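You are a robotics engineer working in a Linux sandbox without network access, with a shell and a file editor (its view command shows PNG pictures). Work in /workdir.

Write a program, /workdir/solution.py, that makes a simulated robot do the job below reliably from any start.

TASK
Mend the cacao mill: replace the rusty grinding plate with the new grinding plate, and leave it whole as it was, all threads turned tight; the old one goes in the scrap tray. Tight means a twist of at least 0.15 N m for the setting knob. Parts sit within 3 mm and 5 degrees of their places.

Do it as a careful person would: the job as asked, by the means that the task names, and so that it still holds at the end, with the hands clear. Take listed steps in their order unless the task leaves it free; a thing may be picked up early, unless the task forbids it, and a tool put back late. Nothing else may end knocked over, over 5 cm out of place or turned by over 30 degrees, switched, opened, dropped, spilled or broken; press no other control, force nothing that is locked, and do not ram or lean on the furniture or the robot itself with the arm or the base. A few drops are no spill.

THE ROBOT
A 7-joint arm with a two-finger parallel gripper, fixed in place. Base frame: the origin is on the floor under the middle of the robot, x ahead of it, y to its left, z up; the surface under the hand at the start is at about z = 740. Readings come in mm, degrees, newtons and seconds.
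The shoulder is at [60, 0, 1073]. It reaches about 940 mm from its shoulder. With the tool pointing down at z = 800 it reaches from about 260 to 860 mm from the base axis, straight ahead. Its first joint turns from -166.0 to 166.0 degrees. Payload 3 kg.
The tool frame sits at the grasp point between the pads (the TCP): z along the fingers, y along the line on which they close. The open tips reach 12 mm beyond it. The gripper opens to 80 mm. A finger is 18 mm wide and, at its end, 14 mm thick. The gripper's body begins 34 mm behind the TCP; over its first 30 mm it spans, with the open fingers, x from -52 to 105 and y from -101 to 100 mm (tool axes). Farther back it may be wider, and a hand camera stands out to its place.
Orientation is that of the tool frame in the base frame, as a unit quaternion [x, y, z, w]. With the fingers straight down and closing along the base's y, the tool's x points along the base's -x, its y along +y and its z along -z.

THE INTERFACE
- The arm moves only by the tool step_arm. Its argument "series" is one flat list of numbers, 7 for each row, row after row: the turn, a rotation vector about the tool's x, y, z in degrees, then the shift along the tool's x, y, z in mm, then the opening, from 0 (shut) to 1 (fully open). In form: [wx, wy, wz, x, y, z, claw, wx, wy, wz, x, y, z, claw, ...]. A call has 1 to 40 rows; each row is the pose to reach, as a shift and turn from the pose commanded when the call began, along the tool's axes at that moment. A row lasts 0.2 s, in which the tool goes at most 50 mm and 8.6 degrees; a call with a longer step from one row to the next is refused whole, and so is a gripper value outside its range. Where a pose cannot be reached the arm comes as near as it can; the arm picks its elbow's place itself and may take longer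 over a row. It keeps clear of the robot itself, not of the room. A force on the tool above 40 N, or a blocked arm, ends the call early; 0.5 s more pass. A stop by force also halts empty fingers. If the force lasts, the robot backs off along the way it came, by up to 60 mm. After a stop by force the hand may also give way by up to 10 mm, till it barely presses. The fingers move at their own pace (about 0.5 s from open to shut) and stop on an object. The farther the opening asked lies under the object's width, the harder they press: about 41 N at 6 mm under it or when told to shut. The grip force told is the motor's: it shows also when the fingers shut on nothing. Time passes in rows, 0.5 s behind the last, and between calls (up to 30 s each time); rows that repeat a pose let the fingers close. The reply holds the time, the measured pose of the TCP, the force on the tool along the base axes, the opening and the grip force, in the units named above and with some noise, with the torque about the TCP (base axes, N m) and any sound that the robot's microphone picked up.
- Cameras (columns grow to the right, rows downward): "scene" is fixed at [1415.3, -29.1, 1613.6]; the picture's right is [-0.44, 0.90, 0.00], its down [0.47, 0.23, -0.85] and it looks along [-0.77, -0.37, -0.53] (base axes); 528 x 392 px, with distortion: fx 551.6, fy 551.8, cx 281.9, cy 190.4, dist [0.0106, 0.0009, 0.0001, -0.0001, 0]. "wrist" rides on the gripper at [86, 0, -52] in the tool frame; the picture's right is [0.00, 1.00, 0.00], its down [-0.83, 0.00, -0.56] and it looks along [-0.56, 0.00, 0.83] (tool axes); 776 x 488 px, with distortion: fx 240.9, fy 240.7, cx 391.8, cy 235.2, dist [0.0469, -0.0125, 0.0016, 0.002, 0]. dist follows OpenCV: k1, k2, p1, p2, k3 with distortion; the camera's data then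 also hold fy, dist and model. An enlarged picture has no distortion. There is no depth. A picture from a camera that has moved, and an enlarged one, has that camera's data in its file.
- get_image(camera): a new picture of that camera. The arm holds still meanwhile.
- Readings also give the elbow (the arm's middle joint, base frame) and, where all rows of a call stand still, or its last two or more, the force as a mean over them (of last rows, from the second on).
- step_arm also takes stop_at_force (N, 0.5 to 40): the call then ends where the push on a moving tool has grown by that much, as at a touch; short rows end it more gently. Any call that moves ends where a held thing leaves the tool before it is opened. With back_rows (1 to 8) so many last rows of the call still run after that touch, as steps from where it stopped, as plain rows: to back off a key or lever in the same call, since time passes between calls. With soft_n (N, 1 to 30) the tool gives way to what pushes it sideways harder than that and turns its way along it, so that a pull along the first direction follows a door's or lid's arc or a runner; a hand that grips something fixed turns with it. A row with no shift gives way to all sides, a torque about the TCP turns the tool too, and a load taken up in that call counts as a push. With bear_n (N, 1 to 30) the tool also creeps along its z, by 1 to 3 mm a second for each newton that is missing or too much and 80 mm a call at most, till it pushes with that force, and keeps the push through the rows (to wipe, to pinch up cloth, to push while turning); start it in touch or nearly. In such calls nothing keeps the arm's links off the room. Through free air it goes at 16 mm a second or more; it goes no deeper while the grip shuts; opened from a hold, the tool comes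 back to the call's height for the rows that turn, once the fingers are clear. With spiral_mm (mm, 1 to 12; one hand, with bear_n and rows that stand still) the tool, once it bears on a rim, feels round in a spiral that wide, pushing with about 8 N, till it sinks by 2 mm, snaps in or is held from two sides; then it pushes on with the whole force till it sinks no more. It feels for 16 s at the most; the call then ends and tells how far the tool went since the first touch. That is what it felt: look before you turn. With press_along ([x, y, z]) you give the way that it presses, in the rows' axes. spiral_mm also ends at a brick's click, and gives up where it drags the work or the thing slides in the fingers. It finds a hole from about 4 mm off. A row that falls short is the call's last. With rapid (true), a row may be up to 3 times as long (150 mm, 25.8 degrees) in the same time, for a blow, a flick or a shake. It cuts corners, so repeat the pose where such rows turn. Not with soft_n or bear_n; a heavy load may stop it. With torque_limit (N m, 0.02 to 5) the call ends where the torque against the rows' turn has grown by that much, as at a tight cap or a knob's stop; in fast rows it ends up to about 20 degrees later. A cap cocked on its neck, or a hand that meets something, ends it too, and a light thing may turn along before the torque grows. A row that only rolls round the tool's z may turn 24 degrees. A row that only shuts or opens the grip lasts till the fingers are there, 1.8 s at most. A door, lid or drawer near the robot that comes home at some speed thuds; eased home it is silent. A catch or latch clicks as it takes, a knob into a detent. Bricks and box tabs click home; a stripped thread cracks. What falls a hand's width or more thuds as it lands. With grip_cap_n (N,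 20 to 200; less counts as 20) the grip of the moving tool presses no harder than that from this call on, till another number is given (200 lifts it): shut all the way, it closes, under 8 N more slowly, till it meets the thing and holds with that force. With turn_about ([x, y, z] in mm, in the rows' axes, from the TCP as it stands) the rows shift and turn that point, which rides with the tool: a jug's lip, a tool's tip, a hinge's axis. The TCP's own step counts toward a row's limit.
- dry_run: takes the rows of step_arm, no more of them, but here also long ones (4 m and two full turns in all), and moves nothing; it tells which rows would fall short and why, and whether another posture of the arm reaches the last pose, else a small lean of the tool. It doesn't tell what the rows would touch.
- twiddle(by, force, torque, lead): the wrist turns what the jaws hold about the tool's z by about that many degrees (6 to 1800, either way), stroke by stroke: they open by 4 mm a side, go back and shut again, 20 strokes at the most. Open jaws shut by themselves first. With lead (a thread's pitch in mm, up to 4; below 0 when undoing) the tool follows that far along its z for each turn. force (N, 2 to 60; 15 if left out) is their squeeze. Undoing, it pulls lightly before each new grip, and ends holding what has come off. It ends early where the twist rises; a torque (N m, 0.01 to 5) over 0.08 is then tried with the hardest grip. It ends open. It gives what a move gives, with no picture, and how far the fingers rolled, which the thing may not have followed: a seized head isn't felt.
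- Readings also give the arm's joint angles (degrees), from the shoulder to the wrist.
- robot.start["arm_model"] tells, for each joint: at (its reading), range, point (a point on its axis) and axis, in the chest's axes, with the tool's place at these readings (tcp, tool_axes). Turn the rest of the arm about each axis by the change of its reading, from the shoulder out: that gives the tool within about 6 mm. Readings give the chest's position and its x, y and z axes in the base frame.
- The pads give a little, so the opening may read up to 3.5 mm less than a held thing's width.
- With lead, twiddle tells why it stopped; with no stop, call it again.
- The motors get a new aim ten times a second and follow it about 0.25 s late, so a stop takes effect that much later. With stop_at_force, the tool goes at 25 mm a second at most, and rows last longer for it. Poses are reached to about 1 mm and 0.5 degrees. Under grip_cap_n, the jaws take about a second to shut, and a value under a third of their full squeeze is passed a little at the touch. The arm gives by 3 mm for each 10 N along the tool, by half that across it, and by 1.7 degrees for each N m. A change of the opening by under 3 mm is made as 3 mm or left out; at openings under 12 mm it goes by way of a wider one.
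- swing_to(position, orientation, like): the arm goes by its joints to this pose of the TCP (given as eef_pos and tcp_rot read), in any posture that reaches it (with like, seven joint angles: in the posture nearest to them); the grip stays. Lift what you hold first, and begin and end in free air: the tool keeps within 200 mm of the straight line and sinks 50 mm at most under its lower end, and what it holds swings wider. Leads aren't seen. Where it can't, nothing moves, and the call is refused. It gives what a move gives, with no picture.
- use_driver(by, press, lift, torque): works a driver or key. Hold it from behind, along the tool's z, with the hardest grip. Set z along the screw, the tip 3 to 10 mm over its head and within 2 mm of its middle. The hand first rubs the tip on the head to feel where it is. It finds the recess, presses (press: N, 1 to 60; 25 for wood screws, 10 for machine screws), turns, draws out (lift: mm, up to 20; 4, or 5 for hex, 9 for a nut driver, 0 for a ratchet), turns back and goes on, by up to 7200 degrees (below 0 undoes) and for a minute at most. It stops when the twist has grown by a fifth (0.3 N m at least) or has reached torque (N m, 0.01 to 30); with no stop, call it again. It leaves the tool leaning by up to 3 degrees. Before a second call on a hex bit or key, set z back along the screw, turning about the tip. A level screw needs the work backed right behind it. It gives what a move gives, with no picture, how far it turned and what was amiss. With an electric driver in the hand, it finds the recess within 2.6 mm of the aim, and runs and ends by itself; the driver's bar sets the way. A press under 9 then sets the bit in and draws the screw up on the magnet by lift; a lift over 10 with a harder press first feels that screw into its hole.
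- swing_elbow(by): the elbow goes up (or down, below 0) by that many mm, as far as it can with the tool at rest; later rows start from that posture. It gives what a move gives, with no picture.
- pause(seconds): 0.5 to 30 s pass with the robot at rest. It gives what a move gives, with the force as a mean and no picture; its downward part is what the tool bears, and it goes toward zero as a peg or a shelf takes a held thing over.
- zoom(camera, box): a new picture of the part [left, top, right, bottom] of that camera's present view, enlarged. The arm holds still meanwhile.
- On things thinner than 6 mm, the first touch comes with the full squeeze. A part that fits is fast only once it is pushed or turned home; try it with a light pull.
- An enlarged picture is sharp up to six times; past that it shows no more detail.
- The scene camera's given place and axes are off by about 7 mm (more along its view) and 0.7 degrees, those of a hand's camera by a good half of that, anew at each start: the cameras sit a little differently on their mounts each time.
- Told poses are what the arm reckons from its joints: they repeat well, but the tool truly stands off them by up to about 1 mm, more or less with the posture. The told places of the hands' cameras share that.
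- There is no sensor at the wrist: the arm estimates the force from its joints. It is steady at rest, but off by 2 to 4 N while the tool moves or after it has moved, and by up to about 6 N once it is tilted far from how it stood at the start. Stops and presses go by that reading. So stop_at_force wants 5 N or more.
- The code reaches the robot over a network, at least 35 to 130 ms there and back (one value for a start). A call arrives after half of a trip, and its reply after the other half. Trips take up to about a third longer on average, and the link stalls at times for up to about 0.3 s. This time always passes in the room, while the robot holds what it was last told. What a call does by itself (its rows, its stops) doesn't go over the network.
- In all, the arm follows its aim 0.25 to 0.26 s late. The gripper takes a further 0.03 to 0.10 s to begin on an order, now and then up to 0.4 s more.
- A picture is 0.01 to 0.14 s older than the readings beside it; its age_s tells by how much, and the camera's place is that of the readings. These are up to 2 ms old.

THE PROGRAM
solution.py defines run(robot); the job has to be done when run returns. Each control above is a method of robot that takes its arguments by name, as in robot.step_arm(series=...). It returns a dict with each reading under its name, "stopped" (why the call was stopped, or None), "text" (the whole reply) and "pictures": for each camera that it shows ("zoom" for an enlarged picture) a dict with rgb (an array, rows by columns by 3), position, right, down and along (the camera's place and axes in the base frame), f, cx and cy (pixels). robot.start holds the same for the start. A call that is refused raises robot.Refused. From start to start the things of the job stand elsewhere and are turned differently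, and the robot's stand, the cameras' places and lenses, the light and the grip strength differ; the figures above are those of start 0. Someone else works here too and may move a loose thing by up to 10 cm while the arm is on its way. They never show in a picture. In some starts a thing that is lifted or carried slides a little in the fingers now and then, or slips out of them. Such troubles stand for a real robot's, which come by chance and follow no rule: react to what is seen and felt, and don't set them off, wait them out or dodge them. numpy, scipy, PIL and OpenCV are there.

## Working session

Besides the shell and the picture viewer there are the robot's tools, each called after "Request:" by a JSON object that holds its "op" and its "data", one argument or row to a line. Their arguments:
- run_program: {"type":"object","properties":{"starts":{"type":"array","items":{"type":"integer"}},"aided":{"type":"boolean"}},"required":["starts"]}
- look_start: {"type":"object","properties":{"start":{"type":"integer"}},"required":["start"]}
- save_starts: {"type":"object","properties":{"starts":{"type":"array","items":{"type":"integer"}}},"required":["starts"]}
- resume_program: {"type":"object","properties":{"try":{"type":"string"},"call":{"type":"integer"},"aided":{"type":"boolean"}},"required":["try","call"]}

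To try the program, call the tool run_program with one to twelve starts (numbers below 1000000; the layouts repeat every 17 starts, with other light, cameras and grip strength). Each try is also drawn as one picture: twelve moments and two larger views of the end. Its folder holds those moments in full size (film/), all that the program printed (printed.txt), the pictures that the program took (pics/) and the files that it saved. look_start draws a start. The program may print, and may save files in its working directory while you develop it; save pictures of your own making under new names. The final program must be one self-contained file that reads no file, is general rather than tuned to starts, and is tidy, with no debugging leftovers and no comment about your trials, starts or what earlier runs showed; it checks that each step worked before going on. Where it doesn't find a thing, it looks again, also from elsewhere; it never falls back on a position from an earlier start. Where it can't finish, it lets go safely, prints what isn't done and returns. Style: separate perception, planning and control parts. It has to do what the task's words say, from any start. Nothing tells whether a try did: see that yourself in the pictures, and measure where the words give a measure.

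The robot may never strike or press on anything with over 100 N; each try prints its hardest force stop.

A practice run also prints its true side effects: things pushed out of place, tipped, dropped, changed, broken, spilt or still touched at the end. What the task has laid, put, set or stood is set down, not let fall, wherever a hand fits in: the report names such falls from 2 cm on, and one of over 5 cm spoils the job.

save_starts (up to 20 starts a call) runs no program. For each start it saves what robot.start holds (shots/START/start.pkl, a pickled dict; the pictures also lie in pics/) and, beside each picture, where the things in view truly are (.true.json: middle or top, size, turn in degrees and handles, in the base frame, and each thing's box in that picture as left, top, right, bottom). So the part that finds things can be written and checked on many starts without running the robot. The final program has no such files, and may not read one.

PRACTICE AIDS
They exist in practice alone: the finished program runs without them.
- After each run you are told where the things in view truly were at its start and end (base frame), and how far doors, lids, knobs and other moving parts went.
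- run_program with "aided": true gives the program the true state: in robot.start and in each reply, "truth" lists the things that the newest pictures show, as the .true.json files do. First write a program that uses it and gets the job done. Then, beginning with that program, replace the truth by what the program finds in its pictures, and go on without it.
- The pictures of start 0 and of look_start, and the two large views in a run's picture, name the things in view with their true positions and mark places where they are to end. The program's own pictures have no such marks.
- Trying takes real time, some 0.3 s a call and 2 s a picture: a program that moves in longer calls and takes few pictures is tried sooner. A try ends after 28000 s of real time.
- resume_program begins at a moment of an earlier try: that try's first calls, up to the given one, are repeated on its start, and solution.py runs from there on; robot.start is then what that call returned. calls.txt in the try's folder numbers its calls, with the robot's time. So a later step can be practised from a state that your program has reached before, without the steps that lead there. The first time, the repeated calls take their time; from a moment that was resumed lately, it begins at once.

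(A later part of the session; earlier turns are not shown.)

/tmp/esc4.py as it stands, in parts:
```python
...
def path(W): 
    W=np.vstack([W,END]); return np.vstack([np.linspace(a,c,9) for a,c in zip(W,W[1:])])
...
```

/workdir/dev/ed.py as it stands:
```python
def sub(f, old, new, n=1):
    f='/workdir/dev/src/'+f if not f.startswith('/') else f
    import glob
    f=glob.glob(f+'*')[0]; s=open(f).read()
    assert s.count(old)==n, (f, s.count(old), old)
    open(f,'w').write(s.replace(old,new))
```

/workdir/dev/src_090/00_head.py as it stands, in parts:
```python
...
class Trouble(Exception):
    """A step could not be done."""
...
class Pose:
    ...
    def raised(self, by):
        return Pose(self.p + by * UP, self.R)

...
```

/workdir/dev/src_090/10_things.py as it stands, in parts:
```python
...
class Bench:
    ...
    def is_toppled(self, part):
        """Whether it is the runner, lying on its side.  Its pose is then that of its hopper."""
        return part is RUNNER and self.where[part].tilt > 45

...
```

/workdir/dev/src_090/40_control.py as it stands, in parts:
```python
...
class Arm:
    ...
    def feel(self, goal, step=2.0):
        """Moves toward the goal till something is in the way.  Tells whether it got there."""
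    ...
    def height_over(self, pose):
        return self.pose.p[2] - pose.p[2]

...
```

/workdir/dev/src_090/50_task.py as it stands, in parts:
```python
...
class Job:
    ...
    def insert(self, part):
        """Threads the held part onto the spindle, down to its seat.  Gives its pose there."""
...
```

```bash
cd /workdir; cat dev/src/50_task.py
```

```text
# =================================================================================================
# The job
# =================================================================================================

class Job:
    """Takes the mill apart and puts it together again, checking each step."""

    TRIES = 8
    KNOB_TWIST = 0.3        # twice what counts as tight
    KNOB_SQUEEZE = 30.0
    DRAG = 1.6              # how far the tightening knob takes the crank round with it
    CENTRAL = 1.2           # how far the hopper may be off the runner, which has play of its own

    def __init__(self, robot):
        self.robot, self.bench, self.arm = robot, Bench(), Arm(robot)
        self.kinematics = Kinematics(robot.start)
        self.planner = Planner(self.kinematics, self.bench)
        self.eyes = Eyes(robot, self.arm, self.bench)
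        self.detour = self.kinematics.way_round_mast()
        self.lost = None    # a part that has to be looked for before anything else
        self.pinches = 3    # the tries that are left for centring the hopper
        self.swings = itertools.cycle((None, 0, 45, -90, 135, -180))
        self.steps = [
            ("find the mill, the tray and the new plate", self.survey),
            ("unscrew the setting knob", lambda: self.take_off(KNOB)),
            ("take off the crank", lambda: self.take_off(CRANK)),
            ("take off the runner and hopper", lambda: self.take_off(RUNNER)),
            ("put the rusty plate in the scrap tray", self.scrap),
            ("fit the new plate", lambda: self.put_on(NEW_PLATE)),
            ("fit the runner and hopper", self.fit_runner),
            ("fit the crank", lambda: self.put_on(CRANK)),
            ("screw the setting knob tight", self.screw_on),
            ("see that the rusty plate is still in the tray", self.review),
        ]

    def mend(self):
        while self.steps:
            name, step = self.steps[0]
            self.persist(step)
            print("Done:", name)
            del self.steps[0]

    def persist(self, step):
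        """Takes a step up again, from what is then seen, after a slip or another setback."""
        for _ in range(self.TRIES):
            try:
                self.recover()
                return step()
            except (Trouble, self.robot.Refused) as trouble:
                print("Setback:", trouble)
                if isinstance(trouble, Slipped):
                    self.lose(trouble.part, trouble.pose)
                elif not self.arm.held:
                    self.lost = self.lost or next(iter(self.bench.fallen), None)
                self.back_off()
        raise Trouble("too many setbacks")

    def lose(self, part, pose):
        """Notes that a part has left the fingers at a pose, and has to be looked for."""
        self.bench.note(part, self.bench.rests(part, Pose.level(pose.p, pose.yaw))[0])
        self.bench.fallen.add(part)
        self.lost = part

    def recover(self):
        """Looks for the part that has been lost from sight, if there is one."""
        if self.lost:
            self.find(self.lost)
            self.lost = None

    def give_up(self):
        """Sets down what is held, on a free spot or else right below, and takes the hand clear."""
        for action in (self.park, self.let_go):
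                if self.arm.held:
                    action()
            self.back_off()

    # --- The steps ---

    def survey(self):
        bench, eyes = self.bench, self.eyes
        eyes.mount = Pose()
        self.free_arm()
        self.sight_mill()
        self.close_in()
        views = self.calibrate()
        self.overlook()
        views.append(eyes.wide())
        self.note_mill(views[-1], bench.where[STAND])
        bench.board = board_edges(views, bench.where[STAND])
        self.note_crank()
        self.find(TRAY)
        self.find(NEW_PLATE)

    def take_off(self, part):
        self.fetch(part)
        self.park()

    def scrap(self):
        """Lays the rusty plate in the tray, which is looked at again from right above it."""
        arm, bench = self.arm, self.bench
        if bench.lies_in_tray(OLD_PLATE):
            return
        self.fetch(OLD_PLATE)
        for _ in range(4):
            tray = bench.where[TRAY]
            place = self.planner.tray_place(arm.pose, arm.hold)
            if place is None:
                self.park()
                raise Trouble("the rusty plate needs a new grip to reach the tray")
            self.carry(place)
            self.keep_track(TRAY, slack=12)
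            if tray.is_near(bench.where[TRAY], 8, 8):
                self.set_down(place.shifted(bench.where[TRAY].p - tray.p), TRAY_OPENING)
                break
        if not bench.lies_in_tray(OLD_PLATE):
            raise Trouble("the rusty plate does not lie in the tray")

    def put_on(self, part):
        bench = self.bench
        if not bench.is_seated(part):
            self.fetch(part, bench.seats(part))
            self.release(part, self.insert(part))
        if not bench.is_seated(part):
            raise Trouble(f"the {part.name} does not sit in its place")

    def fit_runner(self):
        """Puts the runner on, and sees to it that the hopper sits straight and central on it."""
        arm, bench = self.arm, self.bench
        for attempt in range(self.TRIES):
            if arm.held:
                self.put_on(RUNNER)
            elif RUNNER in bench.fallen or bench.where[RUNNER].tilt > UPRIGHT:
                self.take_off(RUNNER)
            hopper, runner = self.sight_hopper(), bench.where[RUNNER]
            off = apart(hopper.p, runner.p) if hopper.tilt < 4 else np.inf
            if self.pinches and bench.is_seated(RUNNER) and self.CENTRAL < off < 3.5:
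                self.centre_hopper()
            elif off < (2.5 if attempt or bench.on_spindle(runner) else 1.5):
                if bench.is_seated(RUNNER):
                    return
                self.put_on(RUNNER)
            elif bench.on_spindle(runner):
                self.take_off(RUNNER)
            else:
                self.straighten(hopper)
        raise Trouble("the hopper sits askew")

    def screw_on(self):
        arm, bench = self.arm, self.bench
        self.fetch(KNOB, bench.seats(KNOB))
        at = self.insert(KNOB)
        arm.jaws(KNOB.opening)
        bench.note(KNOB, at)
        tight = self.turn_knob(1, until="torque asked", torque=self.KNOB_TWIST)
        self.release(KNOB, bench.where[KNOB])
        if not (tight and bench.is_seated(KNOB)):
            raise Trouble("the setting knob did not screw home")

    def review(self):
        """Sees that the rusty plate has not been moved out of the tray, and ends clear of all."""
        if not self.arm.held:
            self.overlook()
            self.keep_track(TRAY, slack=12)
            self.keep_track(OLD_PLATE)
        self.scrap()
        self.overlook()

    # --- Looking ---

    def sight_mill(self):
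        """Finds the mill roughly: with the fixed camera, or else with the hand looking about."""
        level = self.bench.level
        centres = grid(level * UP, 1000, 12)
        for swing in itertools.islice(self.swings, 6):
            if swing:
                ahead = self.kinematics.bearing(self.arm.pose.p) + swing
                ahead = np.clip(ahead, -140, Kinematics.CLEAR_OF_MAST)
                self.travel(Pose.hand(520 * heading(ahead) + (level + 430) * UP, ahead, -20))
            view = self.eyes.scene() if swing is None else self.eyes.wide()
            mill = spot_mill(view, centres)
            if mill:
                return self.note_mill(view, mill)
        raise Trouble("the mill is not in sight")

    def close_in(self):
        """Looks at the mill from side after side, till it and the leaflet are made out."""
        bench, eyes = self.bench, self.eyes
        used, seen = [], False
        while len(used) < 5 and not (seen and LEAFLET in bench.where):
            used.append(self.overlook(used))
            view = eyes.wide()
            mill = spot_mill(view, grid(bench.where[STAND].p, 200, 6), least=0.25)
            if mill:
                self.note_mill(view, mill)
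                eyes.cast = view.cast
                seen = eyes.confirm(STAND, slack=12)
        if not seen:
            raise Trouble("the mill is not where it seemed to be")

    def note_mill(self, view, mill):
        """Notes the mill with all its parts, and the leaflet beside it, as a picture shows them."""
        bench = self.bench
        view.cast = colour_cast(view, mill)
        bench.note(STAND, mill)
        bench.crank_turn = spot_crank_turn(view, mill)
        bench.where.pop(RUNNER, None)
        for part in (OLD_PLATE, RUNNER, CRANK, KNOB):
            bench.note(part, bench.seats(part)[0])
        self.eyes.note(LEAFLET, spot_leaflet(view, mill, bench.where.get(LEAFLET)))

    def note_crank(self):
        """Measures how the crank stands, so that it can be left the same way."""
        bench = self.bench
        self.find(CRANK)
        bench.crank_turn = bench.where[CRANK].yaw - bench.where[STAND].yaw
        if abs(wrap(bench.crank_turn, 90)) < 3:     # square with the stand, as far as can be seen
            bench.crank_turn -= wrap(bench.crank_turn, 90)
        bench.note(RUNNER, bench.seats(RUNNER)[0])
        bench.crank_turn += self.DRAG

    def overlook(self, used=()):
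        """Goes to where the whole board is in sight, and gives that pose."""
        leaflet = self.bench.where.get(LEAFLET)
        [pose] = self.planner.viewpoints(
            self.bench.where[STAND].p, 430, 1, self.arm.pose, used, leans=(-20, -10, 0),
            facing=leaflet.yaw - 90 if leaflet else None)
        self.travel(pose)
        return pose

    def calibrate(self):
        """Finds how the hand's camera truly sits.  Gives the wide views taken on the way."""
        bench, eyes = self.bench, self.eyes
        stand, close, wide = bench.where[STAND], [], []
        for pose in self.planner.viewpoints(stand.p, 270, 4, self.arm.pose):
            self.travel(pose)
            wide.append(eyes.wide())
            close.append(eyes.close(STAND, stand, 10))
        mount, stand, support = fit_mount(close, stand, bench.obstacles(ignore=(STAND,)))
        if support < 0.5:
            raise Trouble("the views of the mill's stand don't agree")
        eyes.mount, bench.level = mount, stand.p[2]
        bench.note(STAND, stand)
        for view in wide:
            view.camera = view.camera @ mount
        return wide

    def keep_track(self, thing, **options):
        if not self.eyes.confirm(thing, **options):
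            self.find(thing)

    def check_mill(self):
        """Looks where the mill is.  Where the held crank hides the stand, the hopper tells."""
        if self.eyes.confirm(STAND):
            return
        hopper = self.arm.held is CRANK and self.eyes.hopper(self.bench.where[RUNNER])
        if not hopper or apart(hopper.p, self.bench.where[STAND].p) > 4:
            self.find(STAND)

    def sight_hopper(self):
        """The hopper's pose, from a close look at it and the runner."""
        arm, bench, used = self.arm, self.bench, []
        for attempt in range(3):
            if attempt or apart(arm.pose.p, bench.where[RUNNER].p) > 30:
                rim = bench.where[RUNNER] @ (0, 0, HOPPER.grip_height)
                used += self.planner.viewpoints(rim, 170, 1, arm.pose, used)
                self.travel(used[-1])
            self.keep_track(RUNNER)
            hopper = self.eyes.hopper(bench.where[RUNNER])
            if hopper:
                return hopper
        raise Trouble("the hopper is not on the runner")

    def find(self, thing):
        """Looks for a thing where it was last, then all over the board: from here and elsewhere."""
        arm, bench = self.arm, self.bench
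        everywhere = (bench.where[STAND].p, 560)
        looks = [(*everywhere, None)]       # centre, radius, and the distance to look from
        if thing in bench.where:
            last_place = np.r_[bench.where[thing].p[:2], bench.level]
            near = (last_place, 230 if thing in bench.fallen else 170)
            looks = [(*near, None), (*near, 260), (*near, 260)]
        used, loaded = [arm.pose], arm.held is not None
        for centre, radius, distance in looks + [(*everywhere, 430)] * 4:
            if distance:
                distance += 50 if loaded else 0
                with contextlib.suppress(NoWay):
                    used += self.planner.viewpoints(centre, distance, 1, arm.pose, used,
                                                    loaded=loaded)
                    self.travel(used[-1])
            if self.eyes.search(thing, centre, radius):
                return
        if thing.blobs:
            bench.fallen.add(thing)
        raise Trouble(f"the {thing.name} is not to be found")

    # --- Moving about ---

    @property
    def hand_yaw(self):
        """The hand's yaw, counted along the last joint's travel."""
        about = self.kinematics.bearing(self.arm.pose.p) - self.arm.joints[6]
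        return about + wrap(self.arm.aim.hand_angles[0] - about)

    def free_arm(self):
        """Gets the arm out from behind the mast, and its last joint back from its end of travel."""
        while self.detour:
            joints = self.detour.pop(0)
            self.arm.swing_to(self.kinematics.tool_at(joints), joints)
        self.unwind(135)

    def unwind(self, most):
        """Rolls the hand back till its last joint is about that far off its middle, at the most."""
        off = self.hand_yaw - self.kinematics.middle_yaw(self.arm.pose.p)
        if abs(off) > most + 10:
            self.arm.roll(math.copysign(most, off) - off)

    def travel(self, goal):
        arm = self.arm
        balls = hand_balls(max(arm.opening, arm.aim_opening))
        if arm.held:
            load = np.array(arm.held.balls, float)
            balls = np.vstack([balls, np.c_[arm.hold @ load[:, :3], load[:, 3]]])
        if not arm.follow(self.planner.route(arm.aim, self.hand_yaw, goal, balls) + [goal]):
            raise Trouble(f"the arm did not get through ({arm.stopped or 'it fell short'})")
        if self.planner.elbow_sags(arm.joints, goal):
            arm.raise_elbow()

    def carry(self, place):
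        """Brings the held part over a place."""
        hand = place @ self.arm.hold.inverse()
        self.travel(hand.raised(self.bench.headroom(self.arm.held, place)))

    def back_off(self):
        """Takes the hand straight up, clear of the spindle and of what lies on the board."""
        arm, bench = self.arm, self.bench
        if not arm.held:
            arm.jaws(max(arm.opening, TRAY_OPENING))
        lowest = (arm.pose @ arm.hold).p[2] if arm.held else arm.pose.p[2] - 15
        near_mill = STAND in bench.where and apart(arm.pose.p, bench.where[STAND].p) < 70
        clear = bench.level + (SPINDLE_TOP + 25 if near_mill else 60)
        try:
            arm.rise(max(clear - lowest, 0), step=8)
            if near_mill and not arm.held and arm.pose.tilt > 177:     # with the fingers down
                self.unwind(90)
        except Slipped as slip:
            self.lose(slip.part, slip.pose)
            self.back_off()

    # --- Taking parts up ---

    def fetch(self, part, seats=()):
        """Gets a part into the fingers; with `seats`, in a grip that lets it go onto one."""
        arm, bench, laid = self.arm, self.bench, []
        for _ in range(10):
            if arm.held:
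                return
            if bench.is_toppled(part):
                self.stand_up()
                continue
            at = bench.where[part]
            at_mill = seats or bench.on_spindle(at)
            grip = self.planner.grip(part, arm.pose, seats, len(laid)) if at_mill else None
            if grip:
                if self.approach(part, grip, part.opening):
                    self.lift(part)
            elif self.approach(part, self.planner.any_grip(part, at), part.opening - 10):
                self.lift(part)
                if seats:
                    self.park(avoid=laid if part is NEW_PLATE else ())
                    laid.append(bench.where[part])
        raise Trouble(f"the {part.name} could not be taken")

    def approach(self, part, grip, opening):
        """Brings the open fingers round a part.  Tells whether it lay where it was expected."""
        arm, bench = self.arm, self.bench
        above = grip.raised(bench.headroom(part, bench.where[part]))
        arm.aim_opening = opening
        self.travel(above)
        grip = self.correct_grip(part, grip, above, any_turn=True)
        if grip is None:
            return False
        arm.line(grip.raised(25))
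        if not arm.feel(grip, 3) and arm.height_over(grip) > 3:
            if not bench.is_toppled(part) or arm.height_over(grip) > 12:
                raise Trouble(f"something keeps the fingers from the {part.name}")
            grip = grip.raised(arm.height_over(grip) + 2)   # the hopper is wide enough for that
        arm.settle(grip)
        if part not in bench.fallen:
            grip = self.correct_grip(part, grip, above)
            if grip is None:
                return False
            arm.settle(grip)
        return True

    def correct_grip(self, part, grip, above, any_turn=False):
        """The grip, shifted to where the part is seen now; None if it has to be planned anew."""
        bench, before = self.bench, self.bench.where[part]
        if not self.eyes.confirm(part, any_turn=any_turn):
            self.arm.line(above)
            if bench.on_spindle(before):
                self.keep_track(STAND)
            self.find(part)
            return None
        motion = bench.where[part] @ before.inverse()
        if grip.distance_to(motion @ grip) > 5 or before.angle_to(bench.where[part]) > 8:
            self.arm.line(above)
            return None
        yaw, lean, _ = grip.hand_angles
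        return Pose.hand(motion @ grip.p, yaw + motion.yaw, lean)

    def lift(self, part):
        """Shuts the fingers on a part, unscrews it if need be, and raises it clear."""
        arm, bench = self.arm, self.bench
        at = bench.where[part]
        hold = arm.aim.inverse() @ at
        if part is KNOB and bench.on_spindle(at):
            if not self.turn_knob(-1, until="come off"):
                raise Trouble("the setting knob does not come off")
            at = arm.pose @ hold
        arm.shut()
        if not 0.7 * part.width < arm.opening < part.width + 4.5:
            self.lost = part
            raise Trouble(f"the fingers did not get hold of the {part.name}")
        arm.held, arm.hold = part, hold
        bench.take(part)
        arm.rise(bench.headroom(part, at), step=7)
        if part is KNOB and bench.on_spindle(at):
            self.unwind(90)
        self.check_hold()

    def check_hold(self):
        """Looks how the part sits in the fingers.  Tells whether that could be seen."""
        hold = self.eyes.held_part()
        self.arm.hold = hold or self.arm.hold
        return hold is not None

    def turn_knob(self, way, until, **options):
        """Screws the knob on (1) or off (-1), a turn at a time, centring on it before each.

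        Tells whether the turning came to the end that is named by `until`.
        """
        arm, bench = self.arm, self.bench
        yaw = self.kinematics.middle_yaw(bench.where[KNOB].p) + 85 * way
        for _ in range(14):
            arm.jaws(KNOB.opening)
            arm.line(Pose.hand(bench.where[KNOB] @ (0, 0, KNOB.grip_height), self.hand_yaw))
            arm.roll(yaw - self.hand_yaw)
            if not self.eyes.confirm(KNOB):
                self.lost = KNOB
                raise Trouble("the setting knob is out of sight")
            arm.settle(Pose.hand(bench.where[KNOB] @ (0, 0, KNOB.grip_height), yaw))
            before = arm.pose
            why = arm.twiddle(by=360 * way, lead=THREAD_PITCH * way, force=self.KNOB_SQUEEZE,
                              **options)
            bench.note(KNOB, bench.where[KNOB].raised(arm.height_over(before)))
            if until in why:
                return True
        return False

    # --- Putting the runner and hopper right ---

    def stand_up(self):
        """Swings the toppled runner back onto its foot, by its hopper."""
        arm, bench = self.arm, self.bench
        grip, angle = self.planner.righting(bench.where[RUNNER])
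        if self.approach(RUNNER, grip, FULL_OPENING):
            arm.jaws(HOPPER.width - 4)
            swing = self.planner.swing(bench.where[RUNNER], arm.aim, angle, 36)
            arm.follow(swing, stop_at_force=20)
            arm.feel(arm.aim.raised(-20))
            arm.jaws(FULL_OPENING)
            self.lose(RUNNER, arm.pose)
            arm.rise(Bench.HOVER)
            self.recover()

    def straighten(self, hopper):
        """Lifts the hopper off the collar of the parked runner and lowers it onto it squarely."""
        arm, runner = self.arm, self.bench.where[RUNNER]
        grip = self.planner.any_grip(HOPPER, hopper)
        arm.aim_opening = FULL_OPENING
        self.travel(grip.raised(Bench.HOVER))
        if not arm.feel(grip, 3):
            raise Trouble("something keeps the fingers from the hopper")
        arm.jaws(HOPPER.width - 4)
        arm.rise(10, step=3)
        hopper = self.eyes.hopper(runner.raised(10)) or hopper.raised(10)
        home = Pose.level(runner.p, hopper.yaw) @ hopper.inverse() @ arm.pose
        arm.settle(home.raised(10))
        arm.feel(home.raised(-3))
        arm.jaws(FULL_OPENING)
        arm.rise(Bench.HOVER)

    def centre_hopper(self):
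        """Takes the seated hopper between the finger tips and slides it to the runner's middle."""
        arm, bench = self.arm, self.bench
        self.pinches -= 1
        if self.approach(RUNNER, self.planner.pinch(arm.pose), FULL_OPENING):
            for slack in (8, 4.5, 1, -2.5):
                arm.jaws(HOPPER.width + slack)
            hopper = self.eyes.confirm(RUNNER) and self.eyes.hopper(bench.where[RUNNER])
            if hopper:
                arm.settle(arm.pose.shifted((bench.where[RUNNER].p - hopper.p) * (1, 1, 0)))
            arm.jaws(FULL_OPENING)
            arm.rise(bench.headroom(RUNNER, bench.where[RUNNER]))

    # --- Setting parts down ---

    def park(self, avoid=()):
        """Stands the held part on a free spot of the board."""
        arm, taken = self.arm, list(avoid)
        for _ in range(4):
            place = self.planner.parking(arm.held, arm.pose, arm.hold, taken)
            self.carry(place)
            if self.eyes.is_bare(arm.held, place):
                return self.set_down(place)
            taken.append(place)
        raise Trouble(f"no free place for the {arm.held.name}")

    def set_down(self, place, opening=None):
        """Lowers the held part till it touches, and lets go."""
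        arm = self.arm
        doubt = 6 if self.check_hold() and place.tilt < 1 else 30
        hand = place @ arm.hold.inverse()
        arm.line(hand.raised(doubt + 4))
        if arm.feel(hand.raised(-16)) or arm.height_over(hand) > doubt:
            raise Trouble(f"the {arm.held.name} did not touch down where it should")
        self.release(arm.held, place, opening)

    def let_go(self):
        """Lowers the held part onto whatever is under it."""
        arm = self.arm
        arm.feel(arm.aim.raised(self.bench.level - 20 - arm.pose.p[2]), 4)
        arm.jaws(arm.held.opening)

    def release(self, part, place, opening=None):
        """Lets go of the part that stands at `place`, rises, and looks at it."""
        arm, bench = self.arm, self.bench
        arm.jaws(opening or part.opening - 4)
        bench.note(part, place)
        arm.rise(bench.headroom(part, place))
        if place.tilt > 1:
            self.lose(part, place)
        elif not self.eyes.confirm(part, any_turn=True):
            self.lost = part
        self.recover()

    def insert(self, part):
        """Threads the held part onto the spindle, down to its seat.  Gives its pose there."""
        arm, bench = self.arm, self.bench
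        short, leeway = (KNOB_THREAD, 4.5) if part is KNOB else (0, 2)
        for twist in (0, 0, 4, -4):
            seat = self.aim_at_spindle(part).raised(short).spun(twist)
            hand = seat @ arm.hold.inverse()
            arm.settle(hand.raised(bench.level + SPINDLE_TOP + 3 - seat.p[2]))
            arm.feel(hand.raised(-5), 2.5)
            for _ in range(3):
                if arm.height_over(hand) > leeway:
                    arm.spiral(3)
            if arm.height_over(hand) <= leeway:
                return seat
            arm.rise(bench.level + SPINDLE_TOP + 25 - (arm.pose @ arm.hold).p[2], step=8)
        self.park()
        raise Trouble(f"the {part.name} does not go onto its seat")

    def aim_at_spindle(self, part):
        """Brings the held part over the spindle and looks at both.  Gives the seat to go for."""
        arm, bench = self.arm, self.bench
        seat, stand = self.planner.seat(part, arm.pose, arm.hold), bench.where[STAND]
        for attempt in range(4):
            if seat is None:
                break
            self.carry(seat)
            if attempt == 0:
                self.check_mill()
            if stand.is_near(bench.where[STAND], 1, 1):
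                bench.note(STAND, stand)    # it has not moved, and was measured better before
            if not self.check_hold():
                break
            seat = self.planner.seat(part, arm.pose, arm.hold)
            if seat and arm.pose.is_near(seat @ arm.hold.inverse(), 8, 6):
                return seat
        self.park()
        raise Trouble(f"the {part.name} needs a new grip")


def run(robot):
    job = Job(robot)
    try:
        job.mend()
    except Exception as trouble:    # whatever it is, the hand must not stay loaded
        print("Stopped:", trouble)
        job.give_up()
        print("Not done:", "; ".join(name for name, _ in job.steps))
```

```bash
cd /workdir; cat dev/src/40_control.py; sed -n 335,400p dev/src/30_planning.py; cat dev/build.sh
```

```text
# =================================================================================================
# Control
# =================================================================================================

class Arm:
    """Moves the tool and works the fingers, and keeps the newest readings."""

    TOUCH, BEARING = 5.0, 8.0       # forces

    def __init__(self, robot):
        self.robot = robot
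        self.held = self.hold = None    # the part in the fingers, and its pose in the tool frame
        self.read(robot.start)
        self.aim, self.aim_opening = self.pose, FULL_OPENING    # what is commanded

    def read(self, reply):
        self.pose = Pose.of_tool(reply)
        self.joints = np.array(reply["joint angles"], float)
        self.force = np.array(reply.get("mean force") or reply["ft_force"], float)
        self.opening = reply["opening"]
        self.stopped = reply["stopped"]
        if self.held and self.opening < 0.6 * self.held.width:
            part, self.held, self.aim = self.held, None, self.pose
            raise Slipped(part, self.pose @ self.hold)

    def follow(self, poses, **options):
        """Runs through the poses, one for a row.  Tells whether the last one was reached."""
        while poses:
            rows = self.rows(poses[:40])
            self.read(self.robot.step_arm(series=np.ravel(rows).tolist(), **options))
            self.aim, poses = poses[len(rows) - 1], poses[len(rows):]
            if self.stopped or self.aim.distance_to(self.pose) > 8:
                self.aim = self.pose
                return False
            # Rows count from the commanded pose, which is not told: in free air, the measured
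            # one keeps the reckoning of it from drifting.
            if np.linalg.norm(self.force) < 7 and not options:
                self.aim = self.aim.toward(self.pose, 0.3)
        return True

    def rows(self, poses):
        """The rows for as many of the poses as one call can take."""
        back, claw, rows = self.aim.inverse(), np.clip(self.aim_opening / FULL_OPENING, 0, 1), []
        for pose in poses:
            change = back @ pose
            twist = Rotation.from_matrix(change.R).as_rotvec(degrees=True)
            if rows and np.linalg.norm(twist) > 120:
                break
            rows.append([*twist, *change.p, claw])
        return rows

    def line(self, goal, step=12.0, **options):
        """A straight move, `step` mm for a row."""
        count = math.ceil(max(1, self.aim.distance_to(goal) / step, self.aim.angle_to(goal) / 5))
        poses = [self.aim.toward(goal, (k + 1) / count) for k in range(count)]
        return self.follow(poses + [goal], **options)

    def rise(self, by, step=12.0):
        self.line(self.aim.raised(by), step)

    def settle(self, goal):
        """Trims the aim till the measured pose is at the goal."""
        for _ in range(5):
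            self.line(goal)
            if goal.distance_to(self.pose) < 0.45 and goal.angle_to(self.pose) < 0.3:
                break

    def feel(self, goal, step=2.0):
        """Moves toward the goal till something is in the way.  Tells whether it got there."""
        for _ in range(8):
            before = self.pose
            if self.line(goal, step, stop_at_force=self.TOUCH):
                return True
            if before.distance_to(self.pose) < 1.0:     # else the force reading may have wandered
                break
        return False

    def height_over(self, pose):
        return self.pose.p[2] - pose.p[2]

    def spiral(self, width):
        """Presses straight down and feels round for a hole."""
        down = (self.aim.R.T @ -UP).tolist()
        self.follow([self.aim] * 10, bear_n=self.BEARING, spiral_mm=width, press_along=down)
        self.aim = self.pose

    def roll(self, by):
        """Turns the upright hand about its own axis, anticlockwise as seen from above."""
        count = math.ceil(abs(by) / 20) + 1
        poses = [self.aim.spun(-by * (k + 1) / count) for k in range(count)]
        self.follow(poses + poses[-1:])

    def swing_to(self, pose, joints):
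        """Goes by the joints, through free air, to a pose in a given posture."""
        self.read(self.robot.swing_to(position=pose.p.tolist(), like=joints.tolist(),
                                      orientation=Rotation.from_matrix(pose.R).as_quat().tolist()))
        self.aim = self.pose
        if self.stopped or pose.distance_to(self.pose) > 20:
            raise Trouble(f"the arm did not swing round ({self.stopped or 'it fell short'})")

    def raise_elbow(self):
        with contextlib.suppress(self.robot.Refused):
            self.read(self.robot.swing_elbow(by=60))

    def jaws(self, opening):
        """Sets the fingers that wide, which lets go of what they held."""
        self.held, self.aim_opening = None, opening
        self.follow([self.aim] * 4)

    def shut(self):
        self.jaws(0.0)

    def twiddle(self, **options):
        """Turns what is between the fingers, stroke by stroke.  Tells why it ended early."""
        reply = self.robot.twiddle(**options)
        self.read(reply)
        self.aim = self.pose
        self.aim_opening = 0.0 if reply["finger_force"] > 5 else self.opening
        return self.stopped or ""


        at, attitude = now @ hold, self.attitude(part, hold)
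        yaw = now.hand_angles[0] - (attitude @ hold.inverse()).hand_angles[0]
        lying = attitude.tilt > 25      # it may then fall on its side again, and need another grip
        widest = 180 if lying else 0 if part is RUNNER and at.tilt <= UPRIGHT else 90
        centres = grid(self.bench.where[STAND].p, 440, 40 if lying else 20)
        options = []
        for spin in range(-widest, widest + 1, 45):
            costs = self.crowding(part, centres, yaw + spin, taken)
            costs += np.linalg.norm((centres - at.p)[:, :2], axis=1) / 150 + abs(spin) / 180
            options += [(cost, Pose.level(centre, yaw + spin) @ attitude)
                        for cost, centre in zip(costs, centres) if np.isfinite(cost)]
        if not options:
            raise Trouble(f"no free place for the {part.name}")
        costs, places = zip(*sorted(options, key=lambda option: option[0])[:400])
        hands = [place @ hold.inverse() for place in places]
        costs = costs + self.handling(part, places, hands)
        if lying:
            lean = max(self.LEANS) if hands[0].hand_angles[1] < 0 else min(self.LEANS)
            again = [Pose.hand(hand.p, hand.hand_angles[0], lean) for hand in hands]
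            costs += np.minimum(self.handling(part, places, again), 30)
        return cheapest(places, costs, f"set the {part.name} down")

    def crowding(self, part, centres, yaw, taken):
        """The cost of standing the part at each of the centres, by what is round it."""
        bench, footprint = self.bench, np.array(part.footprint)
        feet, radii = centres[:, None] + (footprint * (1, 1, 0)) @ turn("z", -yaw), footprint[:, 2]
        kept_free = [Drum(55, 0, 20, pose=pose) for pose in (*taken, bench.where[TRAY])]
        gap = clearance(feet + 5 * UP, radii, bench.obstacles() + kept_free)
        edge = (bench.margins(feet).min(axis=-1) - radii).min(axis=1)
        reach = np.linalg.norm((centres - self.kinematics.shoulder)[:, :2], axis=1)
        costs = self.cramp(gap) + excess(50 - edge, 20) + excess(15 - edge, 4)
        costs += np.where((edge > 2) & (reach > 330), excess(reach - 765, 14), np.inf)
        if part is KNOB:    # it rolls far if it is dropped
            costs += excess(140 - edge, 35)
        if part in (KNOB, CRANK) and RUNNER in bench.mill:
            costs += self.crowding_out(RUNNER, centres, feet, radii)

        # The leaning hand that carries a plate needs room.
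        room = 200 if part is RUNNER else 150
        for thing in (TRAY, NEW_PLATE) if part in (KNOB, CRANK) else (TRAY, NEW_PLATE, STAND):
            if thing in bench.where:
                costs += excess(room - np.linalg.norm(centres - bench.where[thing].p, axis=1), 40)
        return np.where(reach < 850, costs, np.inf)

    def crowding_out(self, part, centres, feet, radii):
        """For each row of discs: the cost of the best place that it leaves for a round part."""
        costs = self.crowding(part, centres, 0, ())
        spots = costs.argsort()[:150]
        away = np.linalg.norm((feet[:, :, None] - centres[spots])[..., :2], axis=-1)
        gaps = (away - radii[:, None]).min(axis=1) - part.footprint[0][2]
        return np.minimum((costs[spots] + self.cramp(gaps)).min(axis=1), 100)

    @staticmethod
    def cramp(gap):
        """The cost of standing a part that near to another thing."""
        return np.where(gap > 8, excess(70 - gap, 25) + excess(20 - gap, 3), np.inf)

    def tray_places(self, hold):
        """Places for the rusty plate in the tray, with their costs for this hold on it."""
        tray = self.bench.where[TRAY]
        places = [Pose.level(tray @ (x, y, TRAY_FLOOR), yaw) for yaw in range(0, 360, 10)
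                  for x in (-16, 0, 16) for y in (-16, 0, 16)]
        hands = [place @ hold.inverse() for place in places]
        costs = self.handling(OLD_PLATE, places, hands, TRAY_OPENING)
        return places, costs + [apart(place.p, tray.p) / 20 for place in places]

cd /workdir; cat dev/src/*.py > solution.py; [ "$1" = dev ] && cat dev/hook.py >> solution.py; python -c "import solution" ; rm -f trace.txt; wc -l solution.py
```

```bash
cd /workdir; grep -n "def is_toppled" -A4 dev/src/*.py; grep -n "fallen" dev/src/10_things.py dev/src/20_perception.py dev/src/30_planning.py
python - <<'E'
import sys; sys.path.insert(0,'/workdir/dev')
from ed import sub
sub('50', '''        if not arm.feel(grip, 3) and arm.height_over(grip) > 3:
            if not bench.is_toppled(part) or arm.height_over(grip) > 12:
                raise Trouble(f"something keeps the fingers from the {part.name}")
            grip = grip.raised(arm.height_over(grip) + 2)   # the hopper is wide enough for that
''', '''        if not arm.feel(grip, 3):
            short = arm.height_over(grip)
            if short > (12 if bench.is_toppled(part) else 3):   # the hopper is wide enough for that
                raise Trouble(f"something keeps the fingers from the {part.name}")
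            if short > 3 or part in bench.fallen:               # the finger tips have met the board
                grip = grip.raised(short + 1.5)
''')
E
sh dev/build.sh; awk 'length>100' solution.py | wc -l; md5sum solution.py; grep -n -i -E "trial|start [0-9]|debug|todo|earlier run" solution.py
```

```text
dev/src/10_things.py:255:    def is_toppled(self, part):
dev/src/10_things.py-256-        """Whether it is the runner, lying on its side.  Its pose is then that of its hopper."""
dev/src/10_things.py-257-        return part is RUNNER and self.where[part].tilt > 45
dev/src/10_things.py-258-
dev/src/10_things.py-259-    def headroom(self, part, pose):
dev/src/10_things.py:186:        self.fallen = set()         # the parts that may be lying anyhow
dev/src/10_things.py:195:            self.fallen.discard(thing)
dev/src/10_things.py:200:        self.fallen.discard(part)
dev/src/10_things.py:292:        """The poses in which a fallen thing can lie or lean, with its middle over a point."""
dev/src/20_perception.py:474:    def measure_fallen(self, part, guess, any_way=False):
dev/src/20_perception.py:475:        """The pose of a fallen part that lies about as guessed, or any way round there; or None."""
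dev/src/20_perception.py:502:        if thing in self.bench.fallen:
dev/src/20_perception.py:503:            return self.note(thing, self.measure_fallen(thing, guess))
dev/src/20_perception.py:509:        shows_turn, fallen = thing in (STAND, TRAY, CRANK), thing in bench.fallen
dev/src/20_perception.py:528:            least = self.VERY_SURE if fallen and not bench.on_spindle(guess) else self.SURE
dev/src/20_perception.py:533:        return fallen and any(self.note(thing, self.measure_fallen(thing, guess, any_way=True))
dev/src/30_planning.py:246:        if at.tilt > UPRIGHT or part in self.bench.fallen:
dev/src/30_planning.py:267:        """A grip that serves to lay a fallen, tilted or awkwardly placed part down afresh."""
2311 solution.py
0
884cfb7cf04d62492317f1bdd049a16e  solution.py
```

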